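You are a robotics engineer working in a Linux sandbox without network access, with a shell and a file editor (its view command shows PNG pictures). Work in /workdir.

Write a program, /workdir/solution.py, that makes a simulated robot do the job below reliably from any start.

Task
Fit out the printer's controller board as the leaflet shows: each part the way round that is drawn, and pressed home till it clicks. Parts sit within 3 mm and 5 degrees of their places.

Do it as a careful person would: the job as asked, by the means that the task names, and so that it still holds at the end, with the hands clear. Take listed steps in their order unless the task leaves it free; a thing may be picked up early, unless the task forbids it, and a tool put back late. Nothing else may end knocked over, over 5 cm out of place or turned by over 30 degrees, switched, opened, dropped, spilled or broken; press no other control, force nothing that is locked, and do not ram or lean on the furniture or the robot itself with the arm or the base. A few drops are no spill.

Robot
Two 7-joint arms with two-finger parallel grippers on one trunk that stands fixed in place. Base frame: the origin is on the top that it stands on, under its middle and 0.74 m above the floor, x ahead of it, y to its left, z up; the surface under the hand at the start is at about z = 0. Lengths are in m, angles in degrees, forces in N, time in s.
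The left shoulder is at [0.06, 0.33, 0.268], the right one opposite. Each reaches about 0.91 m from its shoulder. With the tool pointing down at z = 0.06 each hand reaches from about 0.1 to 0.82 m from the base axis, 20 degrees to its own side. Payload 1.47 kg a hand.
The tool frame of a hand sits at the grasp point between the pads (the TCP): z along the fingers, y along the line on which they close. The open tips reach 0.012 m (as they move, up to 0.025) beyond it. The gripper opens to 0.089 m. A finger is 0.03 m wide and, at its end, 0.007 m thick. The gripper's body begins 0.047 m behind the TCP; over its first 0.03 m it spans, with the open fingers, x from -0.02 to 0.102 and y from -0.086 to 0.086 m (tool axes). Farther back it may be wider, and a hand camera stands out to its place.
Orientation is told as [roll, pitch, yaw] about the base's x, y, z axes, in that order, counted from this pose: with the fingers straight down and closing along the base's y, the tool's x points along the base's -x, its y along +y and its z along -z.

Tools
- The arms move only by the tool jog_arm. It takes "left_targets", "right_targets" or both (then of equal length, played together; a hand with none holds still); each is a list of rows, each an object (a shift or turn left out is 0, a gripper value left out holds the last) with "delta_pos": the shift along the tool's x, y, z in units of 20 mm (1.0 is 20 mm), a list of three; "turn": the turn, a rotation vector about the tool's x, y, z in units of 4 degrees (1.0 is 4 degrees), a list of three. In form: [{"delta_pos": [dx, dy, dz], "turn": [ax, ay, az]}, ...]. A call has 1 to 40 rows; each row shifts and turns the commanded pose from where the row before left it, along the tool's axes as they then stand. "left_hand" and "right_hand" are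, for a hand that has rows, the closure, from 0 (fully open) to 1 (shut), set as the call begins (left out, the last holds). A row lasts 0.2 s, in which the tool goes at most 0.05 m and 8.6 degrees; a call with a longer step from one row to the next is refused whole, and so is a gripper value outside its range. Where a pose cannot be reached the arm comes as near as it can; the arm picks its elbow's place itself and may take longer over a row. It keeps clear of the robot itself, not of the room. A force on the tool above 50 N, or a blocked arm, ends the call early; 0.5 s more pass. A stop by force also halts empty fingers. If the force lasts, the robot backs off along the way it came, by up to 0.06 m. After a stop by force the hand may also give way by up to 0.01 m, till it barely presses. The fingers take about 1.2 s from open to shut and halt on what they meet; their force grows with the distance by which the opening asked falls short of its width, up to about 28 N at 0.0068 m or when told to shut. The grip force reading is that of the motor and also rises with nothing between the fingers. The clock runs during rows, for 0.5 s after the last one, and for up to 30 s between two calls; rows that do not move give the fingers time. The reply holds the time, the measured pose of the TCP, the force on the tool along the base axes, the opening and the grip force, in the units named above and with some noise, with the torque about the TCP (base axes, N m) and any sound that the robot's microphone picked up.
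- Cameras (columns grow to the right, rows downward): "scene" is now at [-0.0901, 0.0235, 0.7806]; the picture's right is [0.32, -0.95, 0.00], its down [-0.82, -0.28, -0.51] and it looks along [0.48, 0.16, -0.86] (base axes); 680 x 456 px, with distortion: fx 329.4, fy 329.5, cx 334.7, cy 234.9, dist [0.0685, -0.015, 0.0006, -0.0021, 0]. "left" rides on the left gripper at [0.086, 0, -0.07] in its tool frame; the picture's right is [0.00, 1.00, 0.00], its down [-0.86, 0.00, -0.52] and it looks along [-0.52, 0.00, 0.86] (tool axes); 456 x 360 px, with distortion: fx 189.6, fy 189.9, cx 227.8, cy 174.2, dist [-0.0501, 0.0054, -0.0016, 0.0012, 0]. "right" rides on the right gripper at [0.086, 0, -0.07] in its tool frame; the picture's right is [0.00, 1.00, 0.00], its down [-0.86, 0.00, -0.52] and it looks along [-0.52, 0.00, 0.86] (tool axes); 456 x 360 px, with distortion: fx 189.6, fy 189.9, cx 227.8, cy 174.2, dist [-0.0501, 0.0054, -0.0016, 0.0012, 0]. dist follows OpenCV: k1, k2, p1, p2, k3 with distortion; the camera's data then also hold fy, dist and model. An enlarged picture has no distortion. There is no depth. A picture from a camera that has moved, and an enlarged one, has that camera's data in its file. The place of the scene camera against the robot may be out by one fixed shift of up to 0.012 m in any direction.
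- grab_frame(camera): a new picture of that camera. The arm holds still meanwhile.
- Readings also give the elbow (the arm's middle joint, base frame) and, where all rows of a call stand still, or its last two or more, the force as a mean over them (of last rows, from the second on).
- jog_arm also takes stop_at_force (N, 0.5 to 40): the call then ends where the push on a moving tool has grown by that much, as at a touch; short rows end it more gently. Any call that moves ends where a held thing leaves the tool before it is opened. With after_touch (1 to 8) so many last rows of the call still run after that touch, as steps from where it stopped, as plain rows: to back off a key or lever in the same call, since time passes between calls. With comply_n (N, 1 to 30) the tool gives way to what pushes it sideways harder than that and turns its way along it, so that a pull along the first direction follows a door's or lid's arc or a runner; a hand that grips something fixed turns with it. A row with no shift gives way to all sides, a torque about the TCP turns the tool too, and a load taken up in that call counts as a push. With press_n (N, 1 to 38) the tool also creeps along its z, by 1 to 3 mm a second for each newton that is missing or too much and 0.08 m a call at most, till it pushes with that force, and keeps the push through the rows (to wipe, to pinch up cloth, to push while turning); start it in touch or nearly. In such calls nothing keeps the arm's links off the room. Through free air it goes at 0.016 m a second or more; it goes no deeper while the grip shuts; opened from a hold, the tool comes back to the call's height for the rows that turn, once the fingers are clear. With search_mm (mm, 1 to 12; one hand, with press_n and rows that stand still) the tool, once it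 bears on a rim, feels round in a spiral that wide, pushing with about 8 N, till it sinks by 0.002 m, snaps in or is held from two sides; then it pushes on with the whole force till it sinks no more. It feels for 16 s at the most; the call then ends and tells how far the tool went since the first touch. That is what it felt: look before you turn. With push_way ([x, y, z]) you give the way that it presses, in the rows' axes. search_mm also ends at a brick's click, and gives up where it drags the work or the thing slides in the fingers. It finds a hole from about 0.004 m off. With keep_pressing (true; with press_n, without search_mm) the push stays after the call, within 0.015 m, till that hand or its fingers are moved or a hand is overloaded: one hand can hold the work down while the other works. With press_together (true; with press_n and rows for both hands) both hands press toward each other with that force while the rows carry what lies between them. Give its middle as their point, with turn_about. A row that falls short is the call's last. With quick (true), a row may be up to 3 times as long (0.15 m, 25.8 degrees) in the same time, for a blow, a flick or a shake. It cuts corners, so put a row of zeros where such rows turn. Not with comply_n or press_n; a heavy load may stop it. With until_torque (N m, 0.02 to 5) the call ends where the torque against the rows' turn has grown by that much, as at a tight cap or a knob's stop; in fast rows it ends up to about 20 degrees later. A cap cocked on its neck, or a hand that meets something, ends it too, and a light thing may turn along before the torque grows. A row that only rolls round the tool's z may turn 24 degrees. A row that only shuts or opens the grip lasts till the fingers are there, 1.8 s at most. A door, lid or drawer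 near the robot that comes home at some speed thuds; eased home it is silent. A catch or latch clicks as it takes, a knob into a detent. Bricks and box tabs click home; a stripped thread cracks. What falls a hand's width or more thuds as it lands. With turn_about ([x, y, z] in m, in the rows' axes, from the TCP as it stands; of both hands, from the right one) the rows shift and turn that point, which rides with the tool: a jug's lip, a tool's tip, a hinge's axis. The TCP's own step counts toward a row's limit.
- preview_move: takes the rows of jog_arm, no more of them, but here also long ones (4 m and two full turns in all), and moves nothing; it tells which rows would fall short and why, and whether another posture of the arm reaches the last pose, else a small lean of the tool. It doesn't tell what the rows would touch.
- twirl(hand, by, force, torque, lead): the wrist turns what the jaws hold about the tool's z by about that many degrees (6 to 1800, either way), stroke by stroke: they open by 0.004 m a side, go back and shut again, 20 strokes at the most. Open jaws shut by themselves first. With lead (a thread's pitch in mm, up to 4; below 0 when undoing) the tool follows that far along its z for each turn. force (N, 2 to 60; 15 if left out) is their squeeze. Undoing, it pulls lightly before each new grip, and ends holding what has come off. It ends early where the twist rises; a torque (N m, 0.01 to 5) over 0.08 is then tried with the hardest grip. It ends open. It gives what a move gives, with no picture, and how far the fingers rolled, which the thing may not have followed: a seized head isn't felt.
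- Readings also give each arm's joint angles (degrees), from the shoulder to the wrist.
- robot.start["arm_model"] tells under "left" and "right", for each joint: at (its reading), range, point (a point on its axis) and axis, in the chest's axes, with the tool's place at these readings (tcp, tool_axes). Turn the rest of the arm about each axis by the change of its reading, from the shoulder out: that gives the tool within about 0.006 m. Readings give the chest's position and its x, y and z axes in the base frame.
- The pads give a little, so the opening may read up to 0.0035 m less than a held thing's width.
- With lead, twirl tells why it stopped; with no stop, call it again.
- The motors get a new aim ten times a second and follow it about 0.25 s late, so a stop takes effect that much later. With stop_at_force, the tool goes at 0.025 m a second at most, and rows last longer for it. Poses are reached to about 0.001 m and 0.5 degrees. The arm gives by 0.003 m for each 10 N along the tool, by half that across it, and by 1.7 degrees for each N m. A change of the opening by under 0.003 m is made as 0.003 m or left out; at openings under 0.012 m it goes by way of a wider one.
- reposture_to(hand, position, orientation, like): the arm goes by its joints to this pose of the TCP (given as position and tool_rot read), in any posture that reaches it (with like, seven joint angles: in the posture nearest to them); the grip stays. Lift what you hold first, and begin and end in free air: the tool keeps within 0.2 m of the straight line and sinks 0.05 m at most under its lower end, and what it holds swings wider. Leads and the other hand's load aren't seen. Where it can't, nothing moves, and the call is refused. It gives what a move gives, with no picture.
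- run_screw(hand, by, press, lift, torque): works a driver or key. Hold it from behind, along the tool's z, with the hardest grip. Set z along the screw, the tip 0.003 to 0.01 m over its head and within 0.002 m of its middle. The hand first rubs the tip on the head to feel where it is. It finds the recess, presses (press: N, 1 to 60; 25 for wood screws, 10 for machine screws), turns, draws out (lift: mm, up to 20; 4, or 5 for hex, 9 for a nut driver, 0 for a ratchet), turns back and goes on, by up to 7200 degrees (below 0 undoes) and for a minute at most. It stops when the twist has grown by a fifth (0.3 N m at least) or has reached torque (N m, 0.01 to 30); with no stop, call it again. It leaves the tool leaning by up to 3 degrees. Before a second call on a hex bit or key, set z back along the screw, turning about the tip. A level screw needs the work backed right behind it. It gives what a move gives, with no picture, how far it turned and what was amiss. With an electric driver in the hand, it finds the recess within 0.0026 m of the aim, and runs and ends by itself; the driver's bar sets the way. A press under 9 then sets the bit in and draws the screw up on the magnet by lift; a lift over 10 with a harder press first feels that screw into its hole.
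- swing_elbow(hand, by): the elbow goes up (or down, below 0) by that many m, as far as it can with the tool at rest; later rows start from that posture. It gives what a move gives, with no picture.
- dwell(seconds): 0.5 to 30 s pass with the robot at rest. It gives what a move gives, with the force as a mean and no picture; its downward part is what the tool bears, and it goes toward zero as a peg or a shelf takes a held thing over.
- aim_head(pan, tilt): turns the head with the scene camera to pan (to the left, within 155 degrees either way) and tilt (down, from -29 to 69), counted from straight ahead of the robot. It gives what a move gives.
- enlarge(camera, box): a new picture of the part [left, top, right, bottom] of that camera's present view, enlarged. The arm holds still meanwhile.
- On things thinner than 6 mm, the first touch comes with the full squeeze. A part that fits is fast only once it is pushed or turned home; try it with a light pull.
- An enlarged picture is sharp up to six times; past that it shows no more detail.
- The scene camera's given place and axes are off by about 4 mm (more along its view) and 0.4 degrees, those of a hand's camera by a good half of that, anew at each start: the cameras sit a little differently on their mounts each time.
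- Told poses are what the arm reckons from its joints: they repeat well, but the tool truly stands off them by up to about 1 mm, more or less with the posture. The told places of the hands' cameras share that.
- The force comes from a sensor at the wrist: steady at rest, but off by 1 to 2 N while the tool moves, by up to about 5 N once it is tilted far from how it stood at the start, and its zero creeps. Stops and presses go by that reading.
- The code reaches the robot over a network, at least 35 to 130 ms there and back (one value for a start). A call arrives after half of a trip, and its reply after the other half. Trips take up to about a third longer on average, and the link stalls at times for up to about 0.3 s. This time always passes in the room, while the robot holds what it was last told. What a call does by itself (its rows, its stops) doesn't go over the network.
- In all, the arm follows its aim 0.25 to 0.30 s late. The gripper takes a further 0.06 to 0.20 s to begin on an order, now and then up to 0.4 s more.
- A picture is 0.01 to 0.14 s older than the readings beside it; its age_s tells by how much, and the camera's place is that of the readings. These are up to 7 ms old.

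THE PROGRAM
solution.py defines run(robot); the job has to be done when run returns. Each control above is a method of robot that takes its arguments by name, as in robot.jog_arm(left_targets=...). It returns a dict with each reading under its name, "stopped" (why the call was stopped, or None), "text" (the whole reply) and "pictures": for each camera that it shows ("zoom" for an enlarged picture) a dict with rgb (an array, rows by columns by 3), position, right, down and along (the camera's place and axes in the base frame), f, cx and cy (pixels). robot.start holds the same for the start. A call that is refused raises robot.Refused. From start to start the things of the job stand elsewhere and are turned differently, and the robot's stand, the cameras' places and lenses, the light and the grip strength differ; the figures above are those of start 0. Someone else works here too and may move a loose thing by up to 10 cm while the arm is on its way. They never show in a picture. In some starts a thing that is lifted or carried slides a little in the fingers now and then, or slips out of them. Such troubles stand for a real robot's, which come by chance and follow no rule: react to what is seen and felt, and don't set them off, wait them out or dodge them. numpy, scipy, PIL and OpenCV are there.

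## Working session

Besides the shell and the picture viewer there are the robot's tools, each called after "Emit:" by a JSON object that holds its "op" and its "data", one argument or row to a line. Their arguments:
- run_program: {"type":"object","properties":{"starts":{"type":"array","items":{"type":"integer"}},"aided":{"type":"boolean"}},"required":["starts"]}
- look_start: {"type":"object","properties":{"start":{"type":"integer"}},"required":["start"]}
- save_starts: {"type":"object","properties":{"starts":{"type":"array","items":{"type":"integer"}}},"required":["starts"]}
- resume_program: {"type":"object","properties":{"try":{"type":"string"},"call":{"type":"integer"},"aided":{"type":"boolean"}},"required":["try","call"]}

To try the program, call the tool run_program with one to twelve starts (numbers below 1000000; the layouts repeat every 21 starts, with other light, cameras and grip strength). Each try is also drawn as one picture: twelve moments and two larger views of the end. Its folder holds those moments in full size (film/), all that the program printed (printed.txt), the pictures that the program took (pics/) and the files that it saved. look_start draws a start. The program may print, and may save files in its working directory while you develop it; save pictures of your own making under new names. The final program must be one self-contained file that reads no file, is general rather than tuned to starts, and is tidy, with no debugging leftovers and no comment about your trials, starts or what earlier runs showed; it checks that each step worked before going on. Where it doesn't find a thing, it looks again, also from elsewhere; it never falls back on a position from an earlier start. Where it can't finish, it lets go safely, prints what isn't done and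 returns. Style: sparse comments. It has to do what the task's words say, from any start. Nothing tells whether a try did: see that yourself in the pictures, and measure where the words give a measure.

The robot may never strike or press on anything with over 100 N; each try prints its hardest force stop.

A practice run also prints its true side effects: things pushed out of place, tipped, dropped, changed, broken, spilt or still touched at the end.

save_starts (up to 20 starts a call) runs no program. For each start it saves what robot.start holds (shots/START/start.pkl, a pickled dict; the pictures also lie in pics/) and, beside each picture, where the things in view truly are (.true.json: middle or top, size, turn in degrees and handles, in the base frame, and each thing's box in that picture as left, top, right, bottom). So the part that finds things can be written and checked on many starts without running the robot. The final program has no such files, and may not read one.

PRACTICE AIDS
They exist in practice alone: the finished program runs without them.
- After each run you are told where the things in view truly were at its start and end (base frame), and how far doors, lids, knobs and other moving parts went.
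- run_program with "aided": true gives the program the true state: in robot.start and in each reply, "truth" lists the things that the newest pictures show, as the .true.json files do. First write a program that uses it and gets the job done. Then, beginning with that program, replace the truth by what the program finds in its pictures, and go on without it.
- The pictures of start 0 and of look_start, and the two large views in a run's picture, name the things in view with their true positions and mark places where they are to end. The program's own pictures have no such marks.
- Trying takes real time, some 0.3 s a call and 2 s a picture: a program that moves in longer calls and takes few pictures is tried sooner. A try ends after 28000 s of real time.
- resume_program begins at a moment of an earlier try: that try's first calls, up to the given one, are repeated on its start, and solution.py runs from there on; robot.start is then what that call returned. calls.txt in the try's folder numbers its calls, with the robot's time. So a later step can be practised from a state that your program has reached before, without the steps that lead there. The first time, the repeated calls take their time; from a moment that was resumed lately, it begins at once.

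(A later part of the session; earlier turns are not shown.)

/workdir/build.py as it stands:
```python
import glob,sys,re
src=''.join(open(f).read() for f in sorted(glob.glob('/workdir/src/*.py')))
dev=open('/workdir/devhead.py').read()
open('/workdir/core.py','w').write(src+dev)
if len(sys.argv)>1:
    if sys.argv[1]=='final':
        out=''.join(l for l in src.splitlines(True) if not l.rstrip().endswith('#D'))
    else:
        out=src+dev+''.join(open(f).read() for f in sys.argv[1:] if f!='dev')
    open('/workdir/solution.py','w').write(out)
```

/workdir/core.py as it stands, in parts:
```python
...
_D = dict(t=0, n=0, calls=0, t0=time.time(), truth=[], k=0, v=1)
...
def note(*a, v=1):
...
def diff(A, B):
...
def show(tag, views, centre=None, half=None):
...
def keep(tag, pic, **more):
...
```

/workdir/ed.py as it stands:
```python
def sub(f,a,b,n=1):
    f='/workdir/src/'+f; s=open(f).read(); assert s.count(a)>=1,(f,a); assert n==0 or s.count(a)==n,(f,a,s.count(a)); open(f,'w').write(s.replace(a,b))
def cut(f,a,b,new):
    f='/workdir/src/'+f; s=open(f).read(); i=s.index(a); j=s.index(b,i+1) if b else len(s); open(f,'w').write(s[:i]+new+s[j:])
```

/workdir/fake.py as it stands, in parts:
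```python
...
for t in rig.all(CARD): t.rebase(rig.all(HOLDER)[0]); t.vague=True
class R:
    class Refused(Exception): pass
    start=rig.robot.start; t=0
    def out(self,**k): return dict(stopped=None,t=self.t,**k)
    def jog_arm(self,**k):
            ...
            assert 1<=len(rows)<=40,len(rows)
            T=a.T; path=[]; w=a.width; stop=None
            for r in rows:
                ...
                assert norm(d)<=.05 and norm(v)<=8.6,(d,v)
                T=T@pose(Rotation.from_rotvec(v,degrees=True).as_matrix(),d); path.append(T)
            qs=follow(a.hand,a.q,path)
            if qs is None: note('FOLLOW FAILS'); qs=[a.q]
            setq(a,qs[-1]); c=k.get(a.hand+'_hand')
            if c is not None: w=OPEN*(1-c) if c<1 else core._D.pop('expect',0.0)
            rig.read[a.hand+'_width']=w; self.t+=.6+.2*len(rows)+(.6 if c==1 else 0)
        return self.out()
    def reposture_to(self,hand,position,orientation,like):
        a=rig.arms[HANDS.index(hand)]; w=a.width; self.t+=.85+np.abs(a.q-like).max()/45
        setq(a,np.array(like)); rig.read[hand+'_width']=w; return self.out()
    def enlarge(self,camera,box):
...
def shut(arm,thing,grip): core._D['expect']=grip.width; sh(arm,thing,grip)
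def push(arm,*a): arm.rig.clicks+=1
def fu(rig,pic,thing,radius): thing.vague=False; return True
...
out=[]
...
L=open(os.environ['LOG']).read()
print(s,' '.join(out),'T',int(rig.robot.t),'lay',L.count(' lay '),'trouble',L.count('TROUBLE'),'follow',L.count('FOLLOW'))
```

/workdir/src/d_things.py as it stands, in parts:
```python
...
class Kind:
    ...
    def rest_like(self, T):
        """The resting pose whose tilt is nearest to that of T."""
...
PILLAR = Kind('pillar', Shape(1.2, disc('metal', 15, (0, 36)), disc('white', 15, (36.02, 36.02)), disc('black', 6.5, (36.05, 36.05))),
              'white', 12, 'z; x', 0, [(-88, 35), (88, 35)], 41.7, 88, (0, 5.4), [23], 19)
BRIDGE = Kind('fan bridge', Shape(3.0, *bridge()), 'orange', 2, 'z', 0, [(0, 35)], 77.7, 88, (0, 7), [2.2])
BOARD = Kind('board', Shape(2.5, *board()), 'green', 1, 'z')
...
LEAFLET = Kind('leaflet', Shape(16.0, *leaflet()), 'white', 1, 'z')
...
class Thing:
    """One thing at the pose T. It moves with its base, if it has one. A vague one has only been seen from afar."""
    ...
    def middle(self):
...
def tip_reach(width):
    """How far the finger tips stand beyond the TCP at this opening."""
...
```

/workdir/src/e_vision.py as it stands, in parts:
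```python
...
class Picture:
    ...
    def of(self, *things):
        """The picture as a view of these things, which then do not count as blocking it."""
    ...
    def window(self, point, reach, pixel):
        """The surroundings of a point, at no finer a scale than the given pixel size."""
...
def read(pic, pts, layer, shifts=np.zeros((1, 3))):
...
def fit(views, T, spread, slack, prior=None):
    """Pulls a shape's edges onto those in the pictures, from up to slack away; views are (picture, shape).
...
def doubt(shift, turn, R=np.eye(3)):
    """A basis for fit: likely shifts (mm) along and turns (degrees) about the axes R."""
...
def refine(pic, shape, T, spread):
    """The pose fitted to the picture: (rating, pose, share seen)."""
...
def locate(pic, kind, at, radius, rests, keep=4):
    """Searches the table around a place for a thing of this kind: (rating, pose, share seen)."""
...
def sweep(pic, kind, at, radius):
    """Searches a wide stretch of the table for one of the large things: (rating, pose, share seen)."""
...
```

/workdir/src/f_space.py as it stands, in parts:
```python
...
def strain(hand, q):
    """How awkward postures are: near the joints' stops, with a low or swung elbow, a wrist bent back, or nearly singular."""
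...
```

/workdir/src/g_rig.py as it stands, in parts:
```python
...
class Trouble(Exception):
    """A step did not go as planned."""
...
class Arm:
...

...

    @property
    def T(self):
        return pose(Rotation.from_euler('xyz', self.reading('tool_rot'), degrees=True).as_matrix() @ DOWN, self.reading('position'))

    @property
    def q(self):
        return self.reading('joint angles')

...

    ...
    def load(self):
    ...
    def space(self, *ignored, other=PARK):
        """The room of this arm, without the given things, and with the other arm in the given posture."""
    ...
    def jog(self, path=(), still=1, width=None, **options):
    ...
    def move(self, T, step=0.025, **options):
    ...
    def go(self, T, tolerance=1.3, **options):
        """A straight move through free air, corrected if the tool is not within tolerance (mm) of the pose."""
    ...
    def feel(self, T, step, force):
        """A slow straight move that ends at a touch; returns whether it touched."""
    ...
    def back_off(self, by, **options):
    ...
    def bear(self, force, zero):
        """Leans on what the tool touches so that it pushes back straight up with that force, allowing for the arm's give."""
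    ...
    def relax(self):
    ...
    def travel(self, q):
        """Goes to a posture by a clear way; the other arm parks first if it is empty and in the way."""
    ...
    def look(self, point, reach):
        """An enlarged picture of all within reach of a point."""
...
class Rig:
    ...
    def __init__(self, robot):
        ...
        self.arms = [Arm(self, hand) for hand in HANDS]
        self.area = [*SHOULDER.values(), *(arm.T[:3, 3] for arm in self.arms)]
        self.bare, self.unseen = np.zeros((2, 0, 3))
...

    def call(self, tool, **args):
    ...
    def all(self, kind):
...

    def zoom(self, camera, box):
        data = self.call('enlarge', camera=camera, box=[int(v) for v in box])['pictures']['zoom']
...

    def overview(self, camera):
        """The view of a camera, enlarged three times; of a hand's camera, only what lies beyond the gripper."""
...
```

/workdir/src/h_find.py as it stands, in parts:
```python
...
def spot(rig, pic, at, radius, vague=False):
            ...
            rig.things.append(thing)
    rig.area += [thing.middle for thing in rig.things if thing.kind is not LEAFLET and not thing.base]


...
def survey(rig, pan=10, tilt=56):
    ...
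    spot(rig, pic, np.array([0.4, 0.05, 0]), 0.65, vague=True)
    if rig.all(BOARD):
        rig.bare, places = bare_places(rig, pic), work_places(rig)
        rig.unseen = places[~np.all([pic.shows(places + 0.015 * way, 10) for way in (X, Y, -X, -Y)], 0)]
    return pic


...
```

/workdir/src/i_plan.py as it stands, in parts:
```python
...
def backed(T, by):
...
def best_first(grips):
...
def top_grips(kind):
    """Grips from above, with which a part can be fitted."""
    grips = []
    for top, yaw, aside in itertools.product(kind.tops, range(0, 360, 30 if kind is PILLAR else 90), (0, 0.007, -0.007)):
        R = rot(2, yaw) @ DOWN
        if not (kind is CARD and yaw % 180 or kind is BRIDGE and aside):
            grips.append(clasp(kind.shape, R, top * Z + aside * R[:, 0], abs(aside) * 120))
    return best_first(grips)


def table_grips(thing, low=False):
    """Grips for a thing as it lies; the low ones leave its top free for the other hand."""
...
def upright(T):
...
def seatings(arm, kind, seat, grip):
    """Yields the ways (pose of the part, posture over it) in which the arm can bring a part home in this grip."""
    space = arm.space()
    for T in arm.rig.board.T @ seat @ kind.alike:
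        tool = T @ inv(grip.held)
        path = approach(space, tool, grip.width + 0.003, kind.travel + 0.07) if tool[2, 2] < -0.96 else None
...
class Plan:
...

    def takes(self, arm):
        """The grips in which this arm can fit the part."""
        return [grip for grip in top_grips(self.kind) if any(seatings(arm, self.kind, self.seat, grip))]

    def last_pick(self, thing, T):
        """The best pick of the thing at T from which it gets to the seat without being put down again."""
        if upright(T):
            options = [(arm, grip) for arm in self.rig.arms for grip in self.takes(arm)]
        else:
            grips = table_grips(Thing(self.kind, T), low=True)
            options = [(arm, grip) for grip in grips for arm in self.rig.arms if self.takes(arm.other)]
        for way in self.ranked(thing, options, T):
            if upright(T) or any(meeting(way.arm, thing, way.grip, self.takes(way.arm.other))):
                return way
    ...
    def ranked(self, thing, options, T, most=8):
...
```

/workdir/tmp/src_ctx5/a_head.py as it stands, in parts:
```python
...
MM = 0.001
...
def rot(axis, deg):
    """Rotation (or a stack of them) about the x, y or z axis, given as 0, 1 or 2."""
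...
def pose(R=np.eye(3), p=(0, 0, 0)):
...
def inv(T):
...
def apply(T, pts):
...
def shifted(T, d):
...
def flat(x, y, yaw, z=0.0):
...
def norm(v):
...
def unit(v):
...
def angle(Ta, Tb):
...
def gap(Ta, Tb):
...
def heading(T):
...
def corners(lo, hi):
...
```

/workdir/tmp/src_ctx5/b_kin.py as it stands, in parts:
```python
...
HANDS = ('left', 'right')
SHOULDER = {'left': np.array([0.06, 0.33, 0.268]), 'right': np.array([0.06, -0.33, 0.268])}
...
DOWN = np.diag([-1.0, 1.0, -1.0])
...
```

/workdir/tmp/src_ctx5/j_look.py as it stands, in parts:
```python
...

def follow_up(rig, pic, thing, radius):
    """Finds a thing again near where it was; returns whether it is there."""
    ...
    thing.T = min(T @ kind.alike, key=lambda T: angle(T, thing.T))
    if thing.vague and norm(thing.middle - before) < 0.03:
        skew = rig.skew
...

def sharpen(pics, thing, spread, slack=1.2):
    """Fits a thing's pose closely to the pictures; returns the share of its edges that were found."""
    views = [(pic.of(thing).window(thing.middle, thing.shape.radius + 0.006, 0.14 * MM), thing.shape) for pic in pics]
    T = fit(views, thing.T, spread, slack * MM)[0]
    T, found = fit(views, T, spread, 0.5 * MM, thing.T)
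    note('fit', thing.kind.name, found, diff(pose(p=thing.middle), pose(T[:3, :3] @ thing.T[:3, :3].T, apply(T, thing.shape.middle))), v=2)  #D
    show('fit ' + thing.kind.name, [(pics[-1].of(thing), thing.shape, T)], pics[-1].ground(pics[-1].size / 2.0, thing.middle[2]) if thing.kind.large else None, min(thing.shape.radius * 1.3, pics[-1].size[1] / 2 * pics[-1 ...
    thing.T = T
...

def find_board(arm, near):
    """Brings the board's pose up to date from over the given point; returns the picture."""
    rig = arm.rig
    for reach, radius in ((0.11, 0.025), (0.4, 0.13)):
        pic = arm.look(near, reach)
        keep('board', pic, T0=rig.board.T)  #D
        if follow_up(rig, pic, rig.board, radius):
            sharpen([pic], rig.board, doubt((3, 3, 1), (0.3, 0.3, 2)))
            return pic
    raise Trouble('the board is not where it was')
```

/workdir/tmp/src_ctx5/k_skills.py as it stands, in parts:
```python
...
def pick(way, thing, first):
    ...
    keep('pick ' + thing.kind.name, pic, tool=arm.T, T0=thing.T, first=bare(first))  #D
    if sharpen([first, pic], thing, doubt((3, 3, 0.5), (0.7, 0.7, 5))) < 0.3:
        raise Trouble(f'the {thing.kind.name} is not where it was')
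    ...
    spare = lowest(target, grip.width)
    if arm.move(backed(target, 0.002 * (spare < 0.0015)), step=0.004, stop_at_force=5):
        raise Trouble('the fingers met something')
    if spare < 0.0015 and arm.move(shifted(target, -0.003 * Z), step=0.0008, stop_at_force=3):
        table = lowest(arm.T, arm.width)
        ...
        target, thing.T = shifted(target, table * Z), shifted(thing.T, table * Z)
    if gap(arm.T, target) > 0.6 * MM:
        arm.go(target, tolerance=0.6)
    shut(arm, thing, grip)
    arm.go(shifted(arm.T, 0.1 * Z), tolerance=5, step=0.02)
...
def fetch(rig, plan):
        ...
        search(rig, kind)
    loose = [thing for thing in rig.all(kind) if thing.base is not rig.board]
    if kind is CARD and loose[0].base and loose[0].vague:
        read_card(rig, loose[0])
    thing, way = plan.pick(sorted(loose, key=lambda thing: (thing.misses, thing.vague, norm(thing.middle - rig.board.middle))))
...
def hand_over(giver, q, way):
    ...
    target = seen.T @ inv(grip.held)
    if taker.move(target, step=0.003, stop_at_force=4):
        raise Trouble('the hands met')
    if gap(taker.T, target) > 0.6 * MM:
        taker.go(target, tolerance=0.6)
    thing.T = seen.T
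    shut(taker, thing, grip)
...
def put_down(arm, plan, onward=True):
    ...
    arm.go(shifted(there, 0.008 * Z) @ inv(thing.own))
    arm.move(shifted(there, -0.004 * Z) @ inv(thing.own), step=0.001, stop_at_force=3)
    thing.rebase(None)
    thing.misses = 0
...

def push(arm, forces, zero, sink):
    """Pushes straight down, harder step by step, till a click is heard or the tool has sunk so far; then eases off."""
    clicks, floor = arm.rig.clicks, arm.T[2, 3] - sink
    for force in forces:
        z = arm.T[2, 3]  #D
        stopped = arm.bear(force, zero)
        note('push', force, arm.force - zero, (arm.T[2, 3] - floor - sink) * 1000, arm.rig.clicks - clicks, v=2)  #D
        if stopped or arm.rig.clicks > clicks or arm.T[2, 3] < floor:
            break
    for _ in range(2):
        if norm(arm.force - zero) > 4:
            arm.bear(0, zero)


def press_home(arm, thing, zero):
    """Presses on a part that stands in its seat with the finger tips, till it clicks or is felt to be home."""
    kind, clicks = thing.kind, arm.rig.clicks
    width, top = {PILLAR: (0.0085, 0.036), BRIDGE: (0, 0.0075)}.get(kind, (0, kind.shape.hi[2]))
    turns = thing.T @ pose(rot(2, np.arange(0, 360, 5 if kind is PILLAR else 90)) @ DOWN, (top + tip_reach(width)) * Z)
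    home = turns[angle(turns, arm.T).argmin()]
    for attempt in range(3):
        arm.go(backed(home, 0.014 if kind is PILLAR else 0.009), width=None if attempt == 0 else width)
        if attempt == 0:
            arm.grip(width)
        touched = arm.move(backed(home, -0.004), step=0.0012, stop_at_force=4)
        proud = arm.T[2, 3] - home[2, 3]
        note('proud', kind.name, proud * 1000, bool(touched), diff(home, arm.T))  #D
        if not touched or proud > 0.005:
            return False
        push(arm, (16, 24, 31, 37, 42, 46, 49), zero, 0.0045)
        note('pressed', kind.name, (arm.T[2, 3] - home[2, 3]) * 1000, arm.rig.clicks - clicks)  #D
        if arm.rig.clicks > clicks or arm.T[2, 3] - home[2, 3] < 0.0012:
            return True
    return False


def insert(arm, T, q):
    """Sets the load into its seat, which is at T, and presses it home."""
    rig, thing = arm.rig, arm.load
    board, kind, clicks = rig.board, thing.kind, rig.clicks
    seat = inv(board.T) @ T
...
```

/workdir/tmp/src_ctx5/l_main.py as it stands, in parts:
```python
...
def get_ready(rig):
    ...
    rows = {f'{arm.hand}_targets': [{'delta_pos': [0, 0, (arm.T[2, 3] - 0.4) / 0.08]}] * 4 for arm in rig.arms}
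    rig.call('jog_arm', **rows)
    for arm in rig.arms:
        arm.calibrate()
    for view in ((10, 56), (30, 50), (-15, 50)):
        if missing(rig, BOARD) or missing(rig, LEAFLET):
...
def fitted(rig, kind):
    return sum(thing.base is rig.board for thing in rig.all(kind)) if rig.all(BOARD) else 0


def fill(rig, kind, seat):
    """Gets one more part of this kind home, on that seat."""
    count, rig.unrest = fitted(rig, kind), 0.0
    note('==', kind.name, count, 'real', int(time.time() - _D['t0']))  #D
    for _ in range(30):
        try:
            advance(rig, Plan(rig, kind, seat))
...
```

```bash
cd /workdir && python - <<'E'
from ed import *
f='g_rig.py'
sub(f,"        self.area = [*SHOULDER","        self.extent = [*SHOULDER")
sub(f,'''    def zoom(self, camera''','''    @property
    def area(self):
        """Points that span the work area."""
        return self.extent + [thing.middle for thing in self.things if thing.kind is not LEAFLET]

    def zoom(self, camera''')
sub('h_find.py',"    rig.area += [thing.middle for thing in rig.things if thing.kind is not LEAFLET and not thing.base]\n","")
sub('h_find.py',"""    if rig.all(BOARD):
        rig.bare,""","""    if rig.all(BOARD):
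        rig.extent = rig.area
        rig.bare,""")
f='j_look.py'
cut(f,'def follow_up(','    if thing.vague and norm','''def settled(thing):
    """The pose of a thing that lies on the table, put flat and at the table's height."""
    rest = thing.kind.rest_like(thing.T)
    M = thing.T[:3, :3] @ rest[:3, :3].T
    T = flat(*thing.middle[:2], np.degrees(np.arctan2(M[1, 0] - M[0, 1], M[0, 0] + M[1, 1]))) @ rest
    return T if gap(T, thing.T) < 0.008 and angle(T, thing.T) < 8 and not thing.base else thing.T


def follow_up(rig, pic, thing, radius):
    """Finds a thing again near where it was; returns whether it is there."""
    kind, before, view = thing.kind, thing.middle, pic.of(thing)
    enough, spread = 1.15 if kind is BOARD else 0.55, doubt((3, 3, 1), (0.3, 0.3, 5))
    finds = [refine(view, thing.shape, shake_in(pic, thing, 5), spread)]
    if thing.vague or finds[0][0] < 1.25 * enough * max(finds[0][2], 0.5):
        rest = kind.rest_like(thing.T)
        rests = [rest] + [other for other in kind.usual if angle(other @ kind.alike, rest).min() > 1]
        finds.append(locate(view, kind, before * (1, 1, 0), radius, rests, 3 if kind.large else 4))
        if kind is BOARD:
            finds += [refine(view, kind.shape, finds[1][1] @ pose(p=pitch * X), spread) for pitch in (-0.028, 0.028)]
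    mark, T, seen = max(finds, key=lambda find: find[0])
    note('again', kind.name, [round(float(f[0]), 2) for f in finds], seen, diff(thing.T, T), v=2)  #D
    if mark < enough * max(seen, 0.5):
        keep('gone ' + kind.name, pic, T0=thing.T)  #D
        return False
    thing.T = min(T @ kind.alike, key=lambda T: angle(T, thing.T))
''')
cut(f,'def sharpen(',"    note('fit'",'''def sharpen(pics, thing, spread, slack=1.2):
    """Fits a thing's pose closely to the pictures; returns the share of its edges that were found in the last."""
    views = [(pic.of(thing).window(thing.middle, thing.shape.radius + 0.006, 0.14 * MM), thing.shape) for pic in pics]
    prior = settled(thing) if spread[2].any() else thing.T
    T = fit(views, thing.T, spread, slack * MM, prior)[0]
    T, found = fit(views, T, spread, 0.5 * MM, prior)
''')
cut(f,'def find_board(',None,'''def find_board(arm, near):
    """Brings the board's pose up to date from over the given point; returns the picture."""
    rig, board = arm.rig, arm.rig.board
    for reach, radius in ((0.11, 0.025), (0.4, 0.13)):
        pic = arm.look(near, reach)
        keep('board', pic, T0=board.T)  #D
        if follow_up(rig, pic, board, radius):
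            sharpen([pic], board, doubt((3, 3, 0.7), (0.15, 0.15, 2)))
            return pic
    mark, T, _ = sweep(rig.overview('scene').of(board, *rig.on_board()), BOARD, board.middle * (1, 1, 0), 0.3)
    if mark > 0.5:
        board.T, board.vague = T, True
    raise Trouble('the board is not where it was')
''')
sub('g_rig.py','''    @property
    def skew(self):''','''    def on_board(self):
        return [thing for thing in self.things if thing.base and thing.base in self.all(BOARD)]

    @property
    def skew(self):''')
f='k_skills.py'
sub(f,"doubt((3, 3, 0.5), (0.7, 0.7, 5))) < 0.3:","doubt((3, 3, 0.6), (0.7, 0.7, 5))) < 0.4:")
sub(f,"if arm.move(backed(target, 0.002 * (spare < 0.0015)), step=0.004, stop_at_force=5):","if arm.feel(backed(target, 0.002 * (spare < 0.0015)), 0.004, 5):")
sub(f,"if spare < 0.0015 and arm.move(shifted(target, -0.003 * Z), step=0.0008, stop_at_force=3):","if spare < 0.0015 and arm.feel(shifted(target, -0.003 * Z), 0.0008, 3):")
sub(f,'''    if gap(arm.T, target) > 0.6 * MM:
        arm.go(target, tolerance=0.6)
''','''    if spare < 0.0015 or gap(arm.T, target) > 1.3 * MM:
        arm.go(target)
''')
sub(f,'''    if taker.move(target, step=0.003, stop_at_force=4):
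        raise Trouble('the hands met')
    if gap(taker.T, target) > 0.6 * MM:
        taker.go(target, tolerance=0.6)
''','''    if taker.feel(target, 0.003, 4):
        raise Trouble('the hands met')
    if gap(taker.T, target) > 1.3 * MM:
        taker.go(target)
''')
sub(f,"    arm.move(shifted(there, -0.004 * Z) @ inv(thing.own), step=0.001, stop_at_force=3)\n","    arm.feel(shifted(there, -0.004 * Z) @ inv(thing.own), 0.001, 3)\n")
sub(f,'''    loose = [thing for thing in rig.all(kind) if thing.base is not rig.board]
''','''    loose = [thing for thing in rig.all(kind) if thing.base is not rig.board]
    loose = [thing for thing in loose if gap(thing.T, rig.board.T @ plan.seat) < kind.travel + 0.005] or loose
''')
cut(f,'def push(',None,'''def push(arm, forces, zero, sink):
    """Pushes straight down, harder step by step, till a click is heard or the tool has sunk so far; returns how far it sank."""
    clicks, start = arm.rig.clicks, arm.T[2, 3]
    for force in forces:
        stopped = arm.bear(force, zero)
        note('push', force, arm.force - zero, (arm.T[2, 3] - start) * 1000, arm.rig.clicks - clicks, v=2)  #D
        if stopped or arm.rig.clicks > clicks or start - arm.T[2, 3] > sink:
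            break
    return start - arm.T[2, 3]


def lower(arm, by, zero):
    """Lowers the load by so much at most, giving way to the side, till it bears firmly or clicks."""
    clicks, floor = arm.rig.clicks, arm.T[2, 3] - by
    for _ in range(6):
        touched = arm.feel(shifted(arm.aim, (floor - arm.aim[2, 3]) * Z), 0.0008, 7)
        note('lower', touched, (arm.T[2, 3] - floor) * 1000, arm.force - zero, v=2)  #D
        if not touched or arm.rig.clicks > clicks or push(arm, (9, 12), zero, 0.0015) < 0.0009 or arm.rig.clicks > clicks:
            return


def press_home(arm, thing):
    """Presses on a part that stands in its seat with the shut fingers; returns whether it clicked or is felt to be home."""
    kind, clicks = thing.kind, arm.rig.clicks
    top = 0.0075 if kind is BRIDGE else kind.shape.hi[2]
    turns = thing.T @ pose(rot(2, np.arange(0, 360, 90)) @ DOWN, (top + tip_reach(0)) * Z)
    home = turns[angle(turns, arm.T).argmin()]
    for _ in range(2):
        arm.go(backed(home, min(kind.travel, 0.007) + 0.003))
        arm.grip(0)
        zero = arm.force
        touched = arm.feel(backed(home, -0.002), 0.0008, 3)
        proud = arm.T[2, 3] - home[2, 3]
        note('proud', kind.name, proud * 1000, touched, diff(home, arm.T))  #D
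        if not touched or proud > kind.travel - 0.0005:
            return False
        proud -= push(arm, (15, 23, 30, 36, 41, 45, 48, 51), zero, proud + 0.0015)
        note('pressed', kind.name, proud * 1000, arm.rig.clicks - clicks)  #D
        arm.relax()
        if arm.rig.clicks > clicks:
            return True
    return abs(proud) < 0.0012


def insert(arm, T, q):
    """Sets the load into its seat, which is at T, and presses it home."""
    rig, thing = arm.rig, arm.load
    board, kind, clicks = rig.board, thing.kind, rig.clicks
    seat = inv(board.T) @ T
    rim = shifted(seat, kind.travel * Z)

    def over(height, aside=0.0):
        return board.T @ shifted(rim, aside + height * Z) @ inv(thing.own)

    def height():
        return (inv(board.T) @ thing.T - rim)[2, 3]

    def close_up():
        pic = arm.look(apply(board.T @ rim, 0.01 * Z), kind.shape.radius + 0.018)
        keep('seat ' + kind.name, pic, T0=board.T, tool=arm.T, held=thing.own, seat=seat)  #D
        return pic

    def fit_board(pics, spread):
        pics[-1].blockers[thing] = thing.shape, thing.T
        if sharpen(pics, board, spread) < 0.35:
            raise Trouble('the board is not where it was')

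    arm.travel(q)
    slid = check_load(arm)
    wide = find_board(arm, T[:3, 3])
    if slid or gap(arm.T, over(0.07)) > 0.025 or angle(arm.T, over(0)) > 10:
        return
    thing.misses += 1
    arm.go(over(0.008, kind.beside), still=2)
    zero, close = arm.force, close_up()
    if check_load(arm, close):
        return arm.back_off(0.062)
    fit_board([wide, close], doubt((1, 1, 0.7), (0.15, 0.15, 0.5)))

    # The foot first lands on the rim: that gives the depth, which one camera can't tell closely.
    arm.go(over(0.004, kind.beside))
    if not arm.feel(over(-0.003, kind.beside), 0.0006, 2.5) or height() > 0.003:
        raise Trouble(f'the {kind.name} does not land on the rim of its seat')
    note('rim', kind.name, arm.hand, height() * 1000)  #D
    thing.T = shifted(thing.T, -height() * Z)
    for nudge in (0, 0.9 * MM, -0.9 * MM):
        close = close_up()
        sharpen([close], thing, doubt((1, 0.5, 0.05), (1, 2, 1), arm.T[:3, :3]))
        fit_board([close], doubt((1, 1, 0), (0, 0, 0.15)))
        aside = nudge * unit((inv(board.T) @ arm.T)[:3, 0] * (1, 1, 0))
        arm.jog([shifted(arm.aim, 0.002 * Z), over(0.002, aside)])
        note('aim', diff(over(0.002, aside), arm.T), v=2)  #D
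        lower(arm, kind.travel + 0.004, zero)
        note('lowered', kind.name, height() * 1000, 'of', kind.travel * 1000, diff(over(height()), arm.T), arm.force - zero, rig.clicks - clicks)  #D
        if height() < -0.0015:
            break
        arm.relax()
    if rig.clicks == clicks and kind is not PILLAR and height() < -0.0015:
        push(arm, (17,), zero, 1)
    arm.relax()
    if rig.clicks == clicks:
        check_load(arm)
        note('in', kind.name, height() * 1000, diff(board.T @ seat, thing.T))  #D
        if not -0.003 < height() + kind.travel < (0.003 if kind is PILLAR else kind.travel - 0.001) or thing.T[2, 2] < 0.99:
            arm.go(shifted(arm.T, (0.005 - min(height(), 0)) * Z), tolerance=3, step=0.004)
            raise Trouble(f'the {kind.name} does not go in')
    inmost, standing = depth(thing, arm.hold), thing.T
    thing.base, thing.own = board, seat
    try:
        arm.grip(arm.width + 0.005)
        if rig.clicks == clicks and kind is not PILLAR:
            arm.back_off(inmost + 0.005)
            if not press_home(arm, thing):
                raise Trouble(f'the {kind.name} does not click home')
    except Trouble:
        thing.base, thing.own = None, standing
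        raise
    finally:
        arm.back_off(0.08)
    show('fitted', [(arm.look(thing.middle, kind.shape.radius + 0.01).of(thing), thing.shape, thing.T)])  #D
    note('FITTED', kind.name, [(t['name'], t['centre'], t['yaw'], t['tilt']) for t in _D['truth'] if norm(np.array(t['centre']) - thing.middle) < 0.012], thing.middle * 1000, heading(thing.T))  #D
''')
f='l_main.py'
sub(f,"""    rig.call('jog_arm', **rows)
    for arm in rig.arms:
""","""    rig.call('jog_arm', **rows)
    for arm in rig.arms:
        arm.aim = arm.T
""")
sub(f,"""    count, rig.unrest = fitted(rig, kind), 0.0
""","""    count, rig.unrest = fitted(rig, kind), 0.0
    for arm in rig.arms:
        arm.barred.clear()
""")
sub(f,"""    return sum(thing.base is rig.board for thing in rig.all(kind)) if rig.all(BOARD) else 0
""","""    return sum(thing.kind is kind for thing in rig.on_board())
""")
f='i_plan.py'
cut(f,'    def takes(self, arm):','        for way in self.ranked(thing, options, T):','''    def takes(self, arm):
        """The grips in which this arm can fit the part; their cost includes its strain in doing so."""
        strains = [(grip, [strain(arm.hand, q) for _, q in seatings(arm, self.kind, self.seat, grip)]) for grip in top_grips(self.kind)]
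        return best_first(grip._replace(cost=grip.cost + 0.6 * min(some)) for grip, some in strains if some)

    def last_pick(self, thing, T):
        """The best pick of the thing at T from which it gets to the seat without being put down again."""
        if upright(T):
            options = [(arm, grip) for arm in self.rig.arms for grip in self.takes(arm)]
        else:
            options = [(arm, grip._replace(cost=grip.cost + self.takes(arm.other)[0].cost))
                       for grip in table_grips(Thing(self.kind, T), low=True) for arm in self.rig.arms if self.takes(arm.other)]
''')
sub(f,"""    space = arm.space()
    for T in arm.rig.board.T @ seat @ kind.alike:
""","""    space = arm.space()
    for T in arm.rig.board.T @ seat @ kind.alike[::1 + len(kind.alike) // 12]:
""")
E
python build.py; cat fk.sh; sed -i 's/def push(arm,\*a): arm.rig.clicks+=1/def push(arm,*a): arm.rig.clicks+=1; return 0/' fake.py
```

```text
#!/bin/sh
echo "$@" | tr ' ' '\n' | OMP_NUM_THREADS=1 xargs -P2 -I{} sh -c 'python fake.py {} 2>&1 | tail -4'
```

```bash
cd /workdir && python - <<'E'
from ed import *
f='i_plan.py'
sub(f,"kind.alike[::1 + len(kind.alike) // 12]:","kind.alike:")
cut(f,"        strains = [(grip","    def last_pick",'''        grips = []
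        for grip in top_grips(self.kind):
            strains = [strain(arm.hand, q) for _, q in itertools.islice(seatings(arm, self.kind, self.seat, grip), 2)]
            grips.append(strains and grip._replace(cost=grip.cost + 0.6 * min(strains)))
        return best_first(grips)

''')
s=open('fake.py').read()
s=s.replace("""                T=T@pose(Rotation.from_rotvec(v,degrees=True).as_matrix(),d); path.append(T)
""","""                T=T@pose(Rotation.from_rotvec(v,degrees=True).as_matrix(),d); path.append(T)
                if 'stop_at_force' in k and a.load:
                    P=T@a.load.own; K=a.load.kind; f=(inv(rig.board.T)@P)[:3,3]; off=min(norm((f-S[:3,3])[:2]) for S in K.seats)
                    under=(K.seats[0][2,3]+(K.travel if off>.002 else .0002)-f[2]) if off<.01 else -apply(P,corners(K.shape.lo,K.shape.hi))[:,2].min()
                    if under>0: path[-1]=shifted(T,under*Z); stop='line'; break
""")
s=s.replace("T=a.T; path=[]","T=a.aim; path=[]").replace("""        return self.out()
    def reposture_to""","""        return dict(stopped=stop,t=self.t)
    def reposture_to""")
s=s.replace("def push(arm,*a): arm.rig.clicks+=1; return 0","def push(arm,*a): arm.rig.clicks+=arm.load.kind is not PILLAR; return 0")
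s=s.replace("class R:","for a in rig.arms: a.aim=a.T\nrig.extent=rig.area\nclass R:")
s=s.replace("    def reposture_to(self,hand,position,orientation,like):\n","    def reposture_to(self,hand,position,orientation,like):\n        if rig.arms[HANDS.index(hand)].load: HI.append((position[2],np.array(like)))\n").replace("class R:","HI=[]\nclass R:")
s=s.replace("'follow',L.count('FOLLOW'))","'follow',L.count('FOLLOW'),'zmax %.2f'%max(h[0] for h in HI),'bent',sum(h[1][5]<0 or abs(h[1][4])>130 for h in HI))")
open('fake.py','w').write(s)
E
python build.py; time ./fk.sh 0 4
```

```text
4 driv 45/2 driv 52/2 driv 52/2 driv 53/2 driv 53/2 radi 27/1 card 37/1 narr 49/2 narr 68/4 wide 46/2 rela 44/3 fuse 54/5 fuse 76/6 pill 29/2 pill 29/9 fan  27/0 T 743 lay 2 trouble 0 follow 0 zmax 0.21 bent 0
0 driv 49/4 driv 48/3 driv 49/2 driv 74/3 driv 92/9 radi 36/1 card 40/1 narr 38/2 narr 47/2 wide 48/4 rela 40/2 fuse 47/3 fuse 71/4 pill 33/2 pill 47/6 fan  35/1 T 801 lay 3 trouble 0 follow 0 zmax 0.27 bent 11
real	0m50.379s
user	1m32.776s
sys	0m2.757s
```

```bash
cd /workdir && ls && wc -l src/* && cat build.py && cat fk.sh && cat devhead.py
```

```text
ba.py
ba2.py
build.py
core.py
devhead.py
dv.py
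ed.py
fake.py
fk.sh
kin.py
lg.py
lib0.py
mosaic.py
pics
rect.py
runs
shots
showtrue.py
solution.py
src
start0
survey.py
t1.py
t10.py
t11.py
t12.py
t13.py
t14.py
t15.py
t16.py
t17.py
t18.py
t19.py
t2.py
t20.py
t21.py
t22.py
t23.py
t24.py
t25.py
t3.py
t4.py
t5.py
t6.py
t7.py
t8.py
t9.py
tmp
vs.py
x1.py
x2.py
x3.py
x4.py
x5.py
x7.py
x8.py
   88 src/a_head.py
   79 src/b_kin.py
  118 src/c_shapes.py
  153 src/d_things.py
  306 src/e_vision.py
  182 src/f_space.py
  288 src/g_rig.py
  121 src/h_find.py
  202 src/i_plan.py
  123 src/j_look.py
  249 src/k_skills.py
   97 src/l_main.py
 2006 total
import glob,sys,re
src=''.join(open(f).read() for f in sorted(glob.glob('/workdir/src/*.py')))
dev=open('/workdir/devhead.py').read()
open('/workdir/core.py','w').write(src+dev)
if len(sys.argv)>1:
    if sys.argv[1]=='final':
        out=''.join(l for l in src.splitlines(True) if not l.rstrip().endswith('#D'))
    else:
        out=src+dev+''.join(open(f).read() for f in sys.argv[1:] if f!='dev')
    open('/workdir/solution.py','w').write(out)
#!/bin/sh
echo "$@" | tr ' ' '\n' | OMP_NUM_THREADS=1 xargs -P2 -I{} sh -c 'python fake.py {} 2>&1 | tail -4'


# ---- dev only
import pickle, time, os
_D = dict(t=0, n=0, calls=0, t0=time.time(), truth=[], k=0, v=1)
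def _f(a):
    if isinstance(a, (float, np.floating)): return f'{a:.2f}'
    if isinstance(a, np.ndarray) and a.dtype.kind == 'f': return '[' + ' '.join(f'{x:.1f}' for x in a.ravel()) + ']'
    return str(a)
def note(*a, v=1):
    with open(os.environ.get('LOG', 'log.txt'), 'a') as f: print(('' if v == 1 else '    . ') + f"{_D['t']:.0f}s c{_D['calls']}", *map(_f, a), file=f)
def diff(A, B):
    E = inv(A) @ B
    return np.r_[E[:3, 3] * 1000, Rotation.from_matrix(E[:3, :3]).as_rotvec(degrees=True)]
def trace(rig, tool, args, reply):
    _D['calls'] += 1; _D['t'] = reply.get('t', _D['t']); _D['rig'] = rig
    if reply.get('truth') and reply.get('pictures'): _D['truth'] = reply['truth']
    odd = [k for k in reply if k not in _D.setdefault('keys', set(rig.robot.start) | {'stopped', 'text', 'left_mean force', 'right_mean force', 'stops so far'}) and 'stopped' not in k and 'since' not in k and 'allow' not in k and 'times' not in k]
    if reply.get('stopped') or odd: note('!', tool, str(reply.get('stopped'))[:110], {k: reply[k] for k in odd}, v=2)
def sketch(pic, items, centre=None, half=None, size=330, text=None):
    if centre is None: centre = apply(items[0][1], items[0][0].middle)
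    if half is None: half = items[0][0].radius * 1.25
    c = pic.project(centre); k = size / (2 * half / pic.pixel(centre))
    M = np.array([[k, 0, size / 2 - k * c[0]], [0, k, size / 2 - k * c[1]]])
    im = cv2.warpAffine(np.ascontiguousarray(pic.rgb[..., ::-1]), M, (size, size), flags=cv2.INTER_CUBIC)
    for sh, T in items:
        pts, uv, n, l = pic.outline(sh, T); ok = pic.shows(pts)
        for p in uv[ok] * k + M[:, 2]: cv2.circle(im, tuple(np.round(p * 16).astype(int)), 9, (255, 0, 255), -1, cv2.LINE_AA, 4)
    if text: cv2.putText(im, text, (3, 14), 0, 0.45, (0, 255, 255), 1, cv2.LINE_AA)
    return im
def show(tag, views, centre=None, half=None):
    for pic, shape, T in views:
        _D['n'] += 1
        cv2.imwrite(f"v{_D['n']:03d}_{tag.replace(' ', '_')}.jpg", sketch(pic, [(shape, T)], centre, half, text=f"{_D['n']} c{_D['calls']} {tag}"), [1, 88])
def bare(pic):
    names = {id(v.shape): k for k, v in globals().items() if isinstance(v, Kind)}; names[id(BARE_HOLDER)] = 'BARE_HOLDER'
    return dict(rgb=cv2.imencode('.png', pic.rgb)[1], f=pic.f, centre=pic.centre, T=pic.T, balls=pic.balls,
                blockers=[(names.get(id(s)) or round(float(s.bounds[3, 0, 1] - 0.00084 * 0) * 2, 4), T) for s, T in pic.blockers.values()])
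def keep(tag, pic, **more):
    pickle.dump(dict(bare(pic), **more), open(f"k{_D['calls']:04d}_{tag.replace(' ', '_')}.pkl", 'wb'))
```

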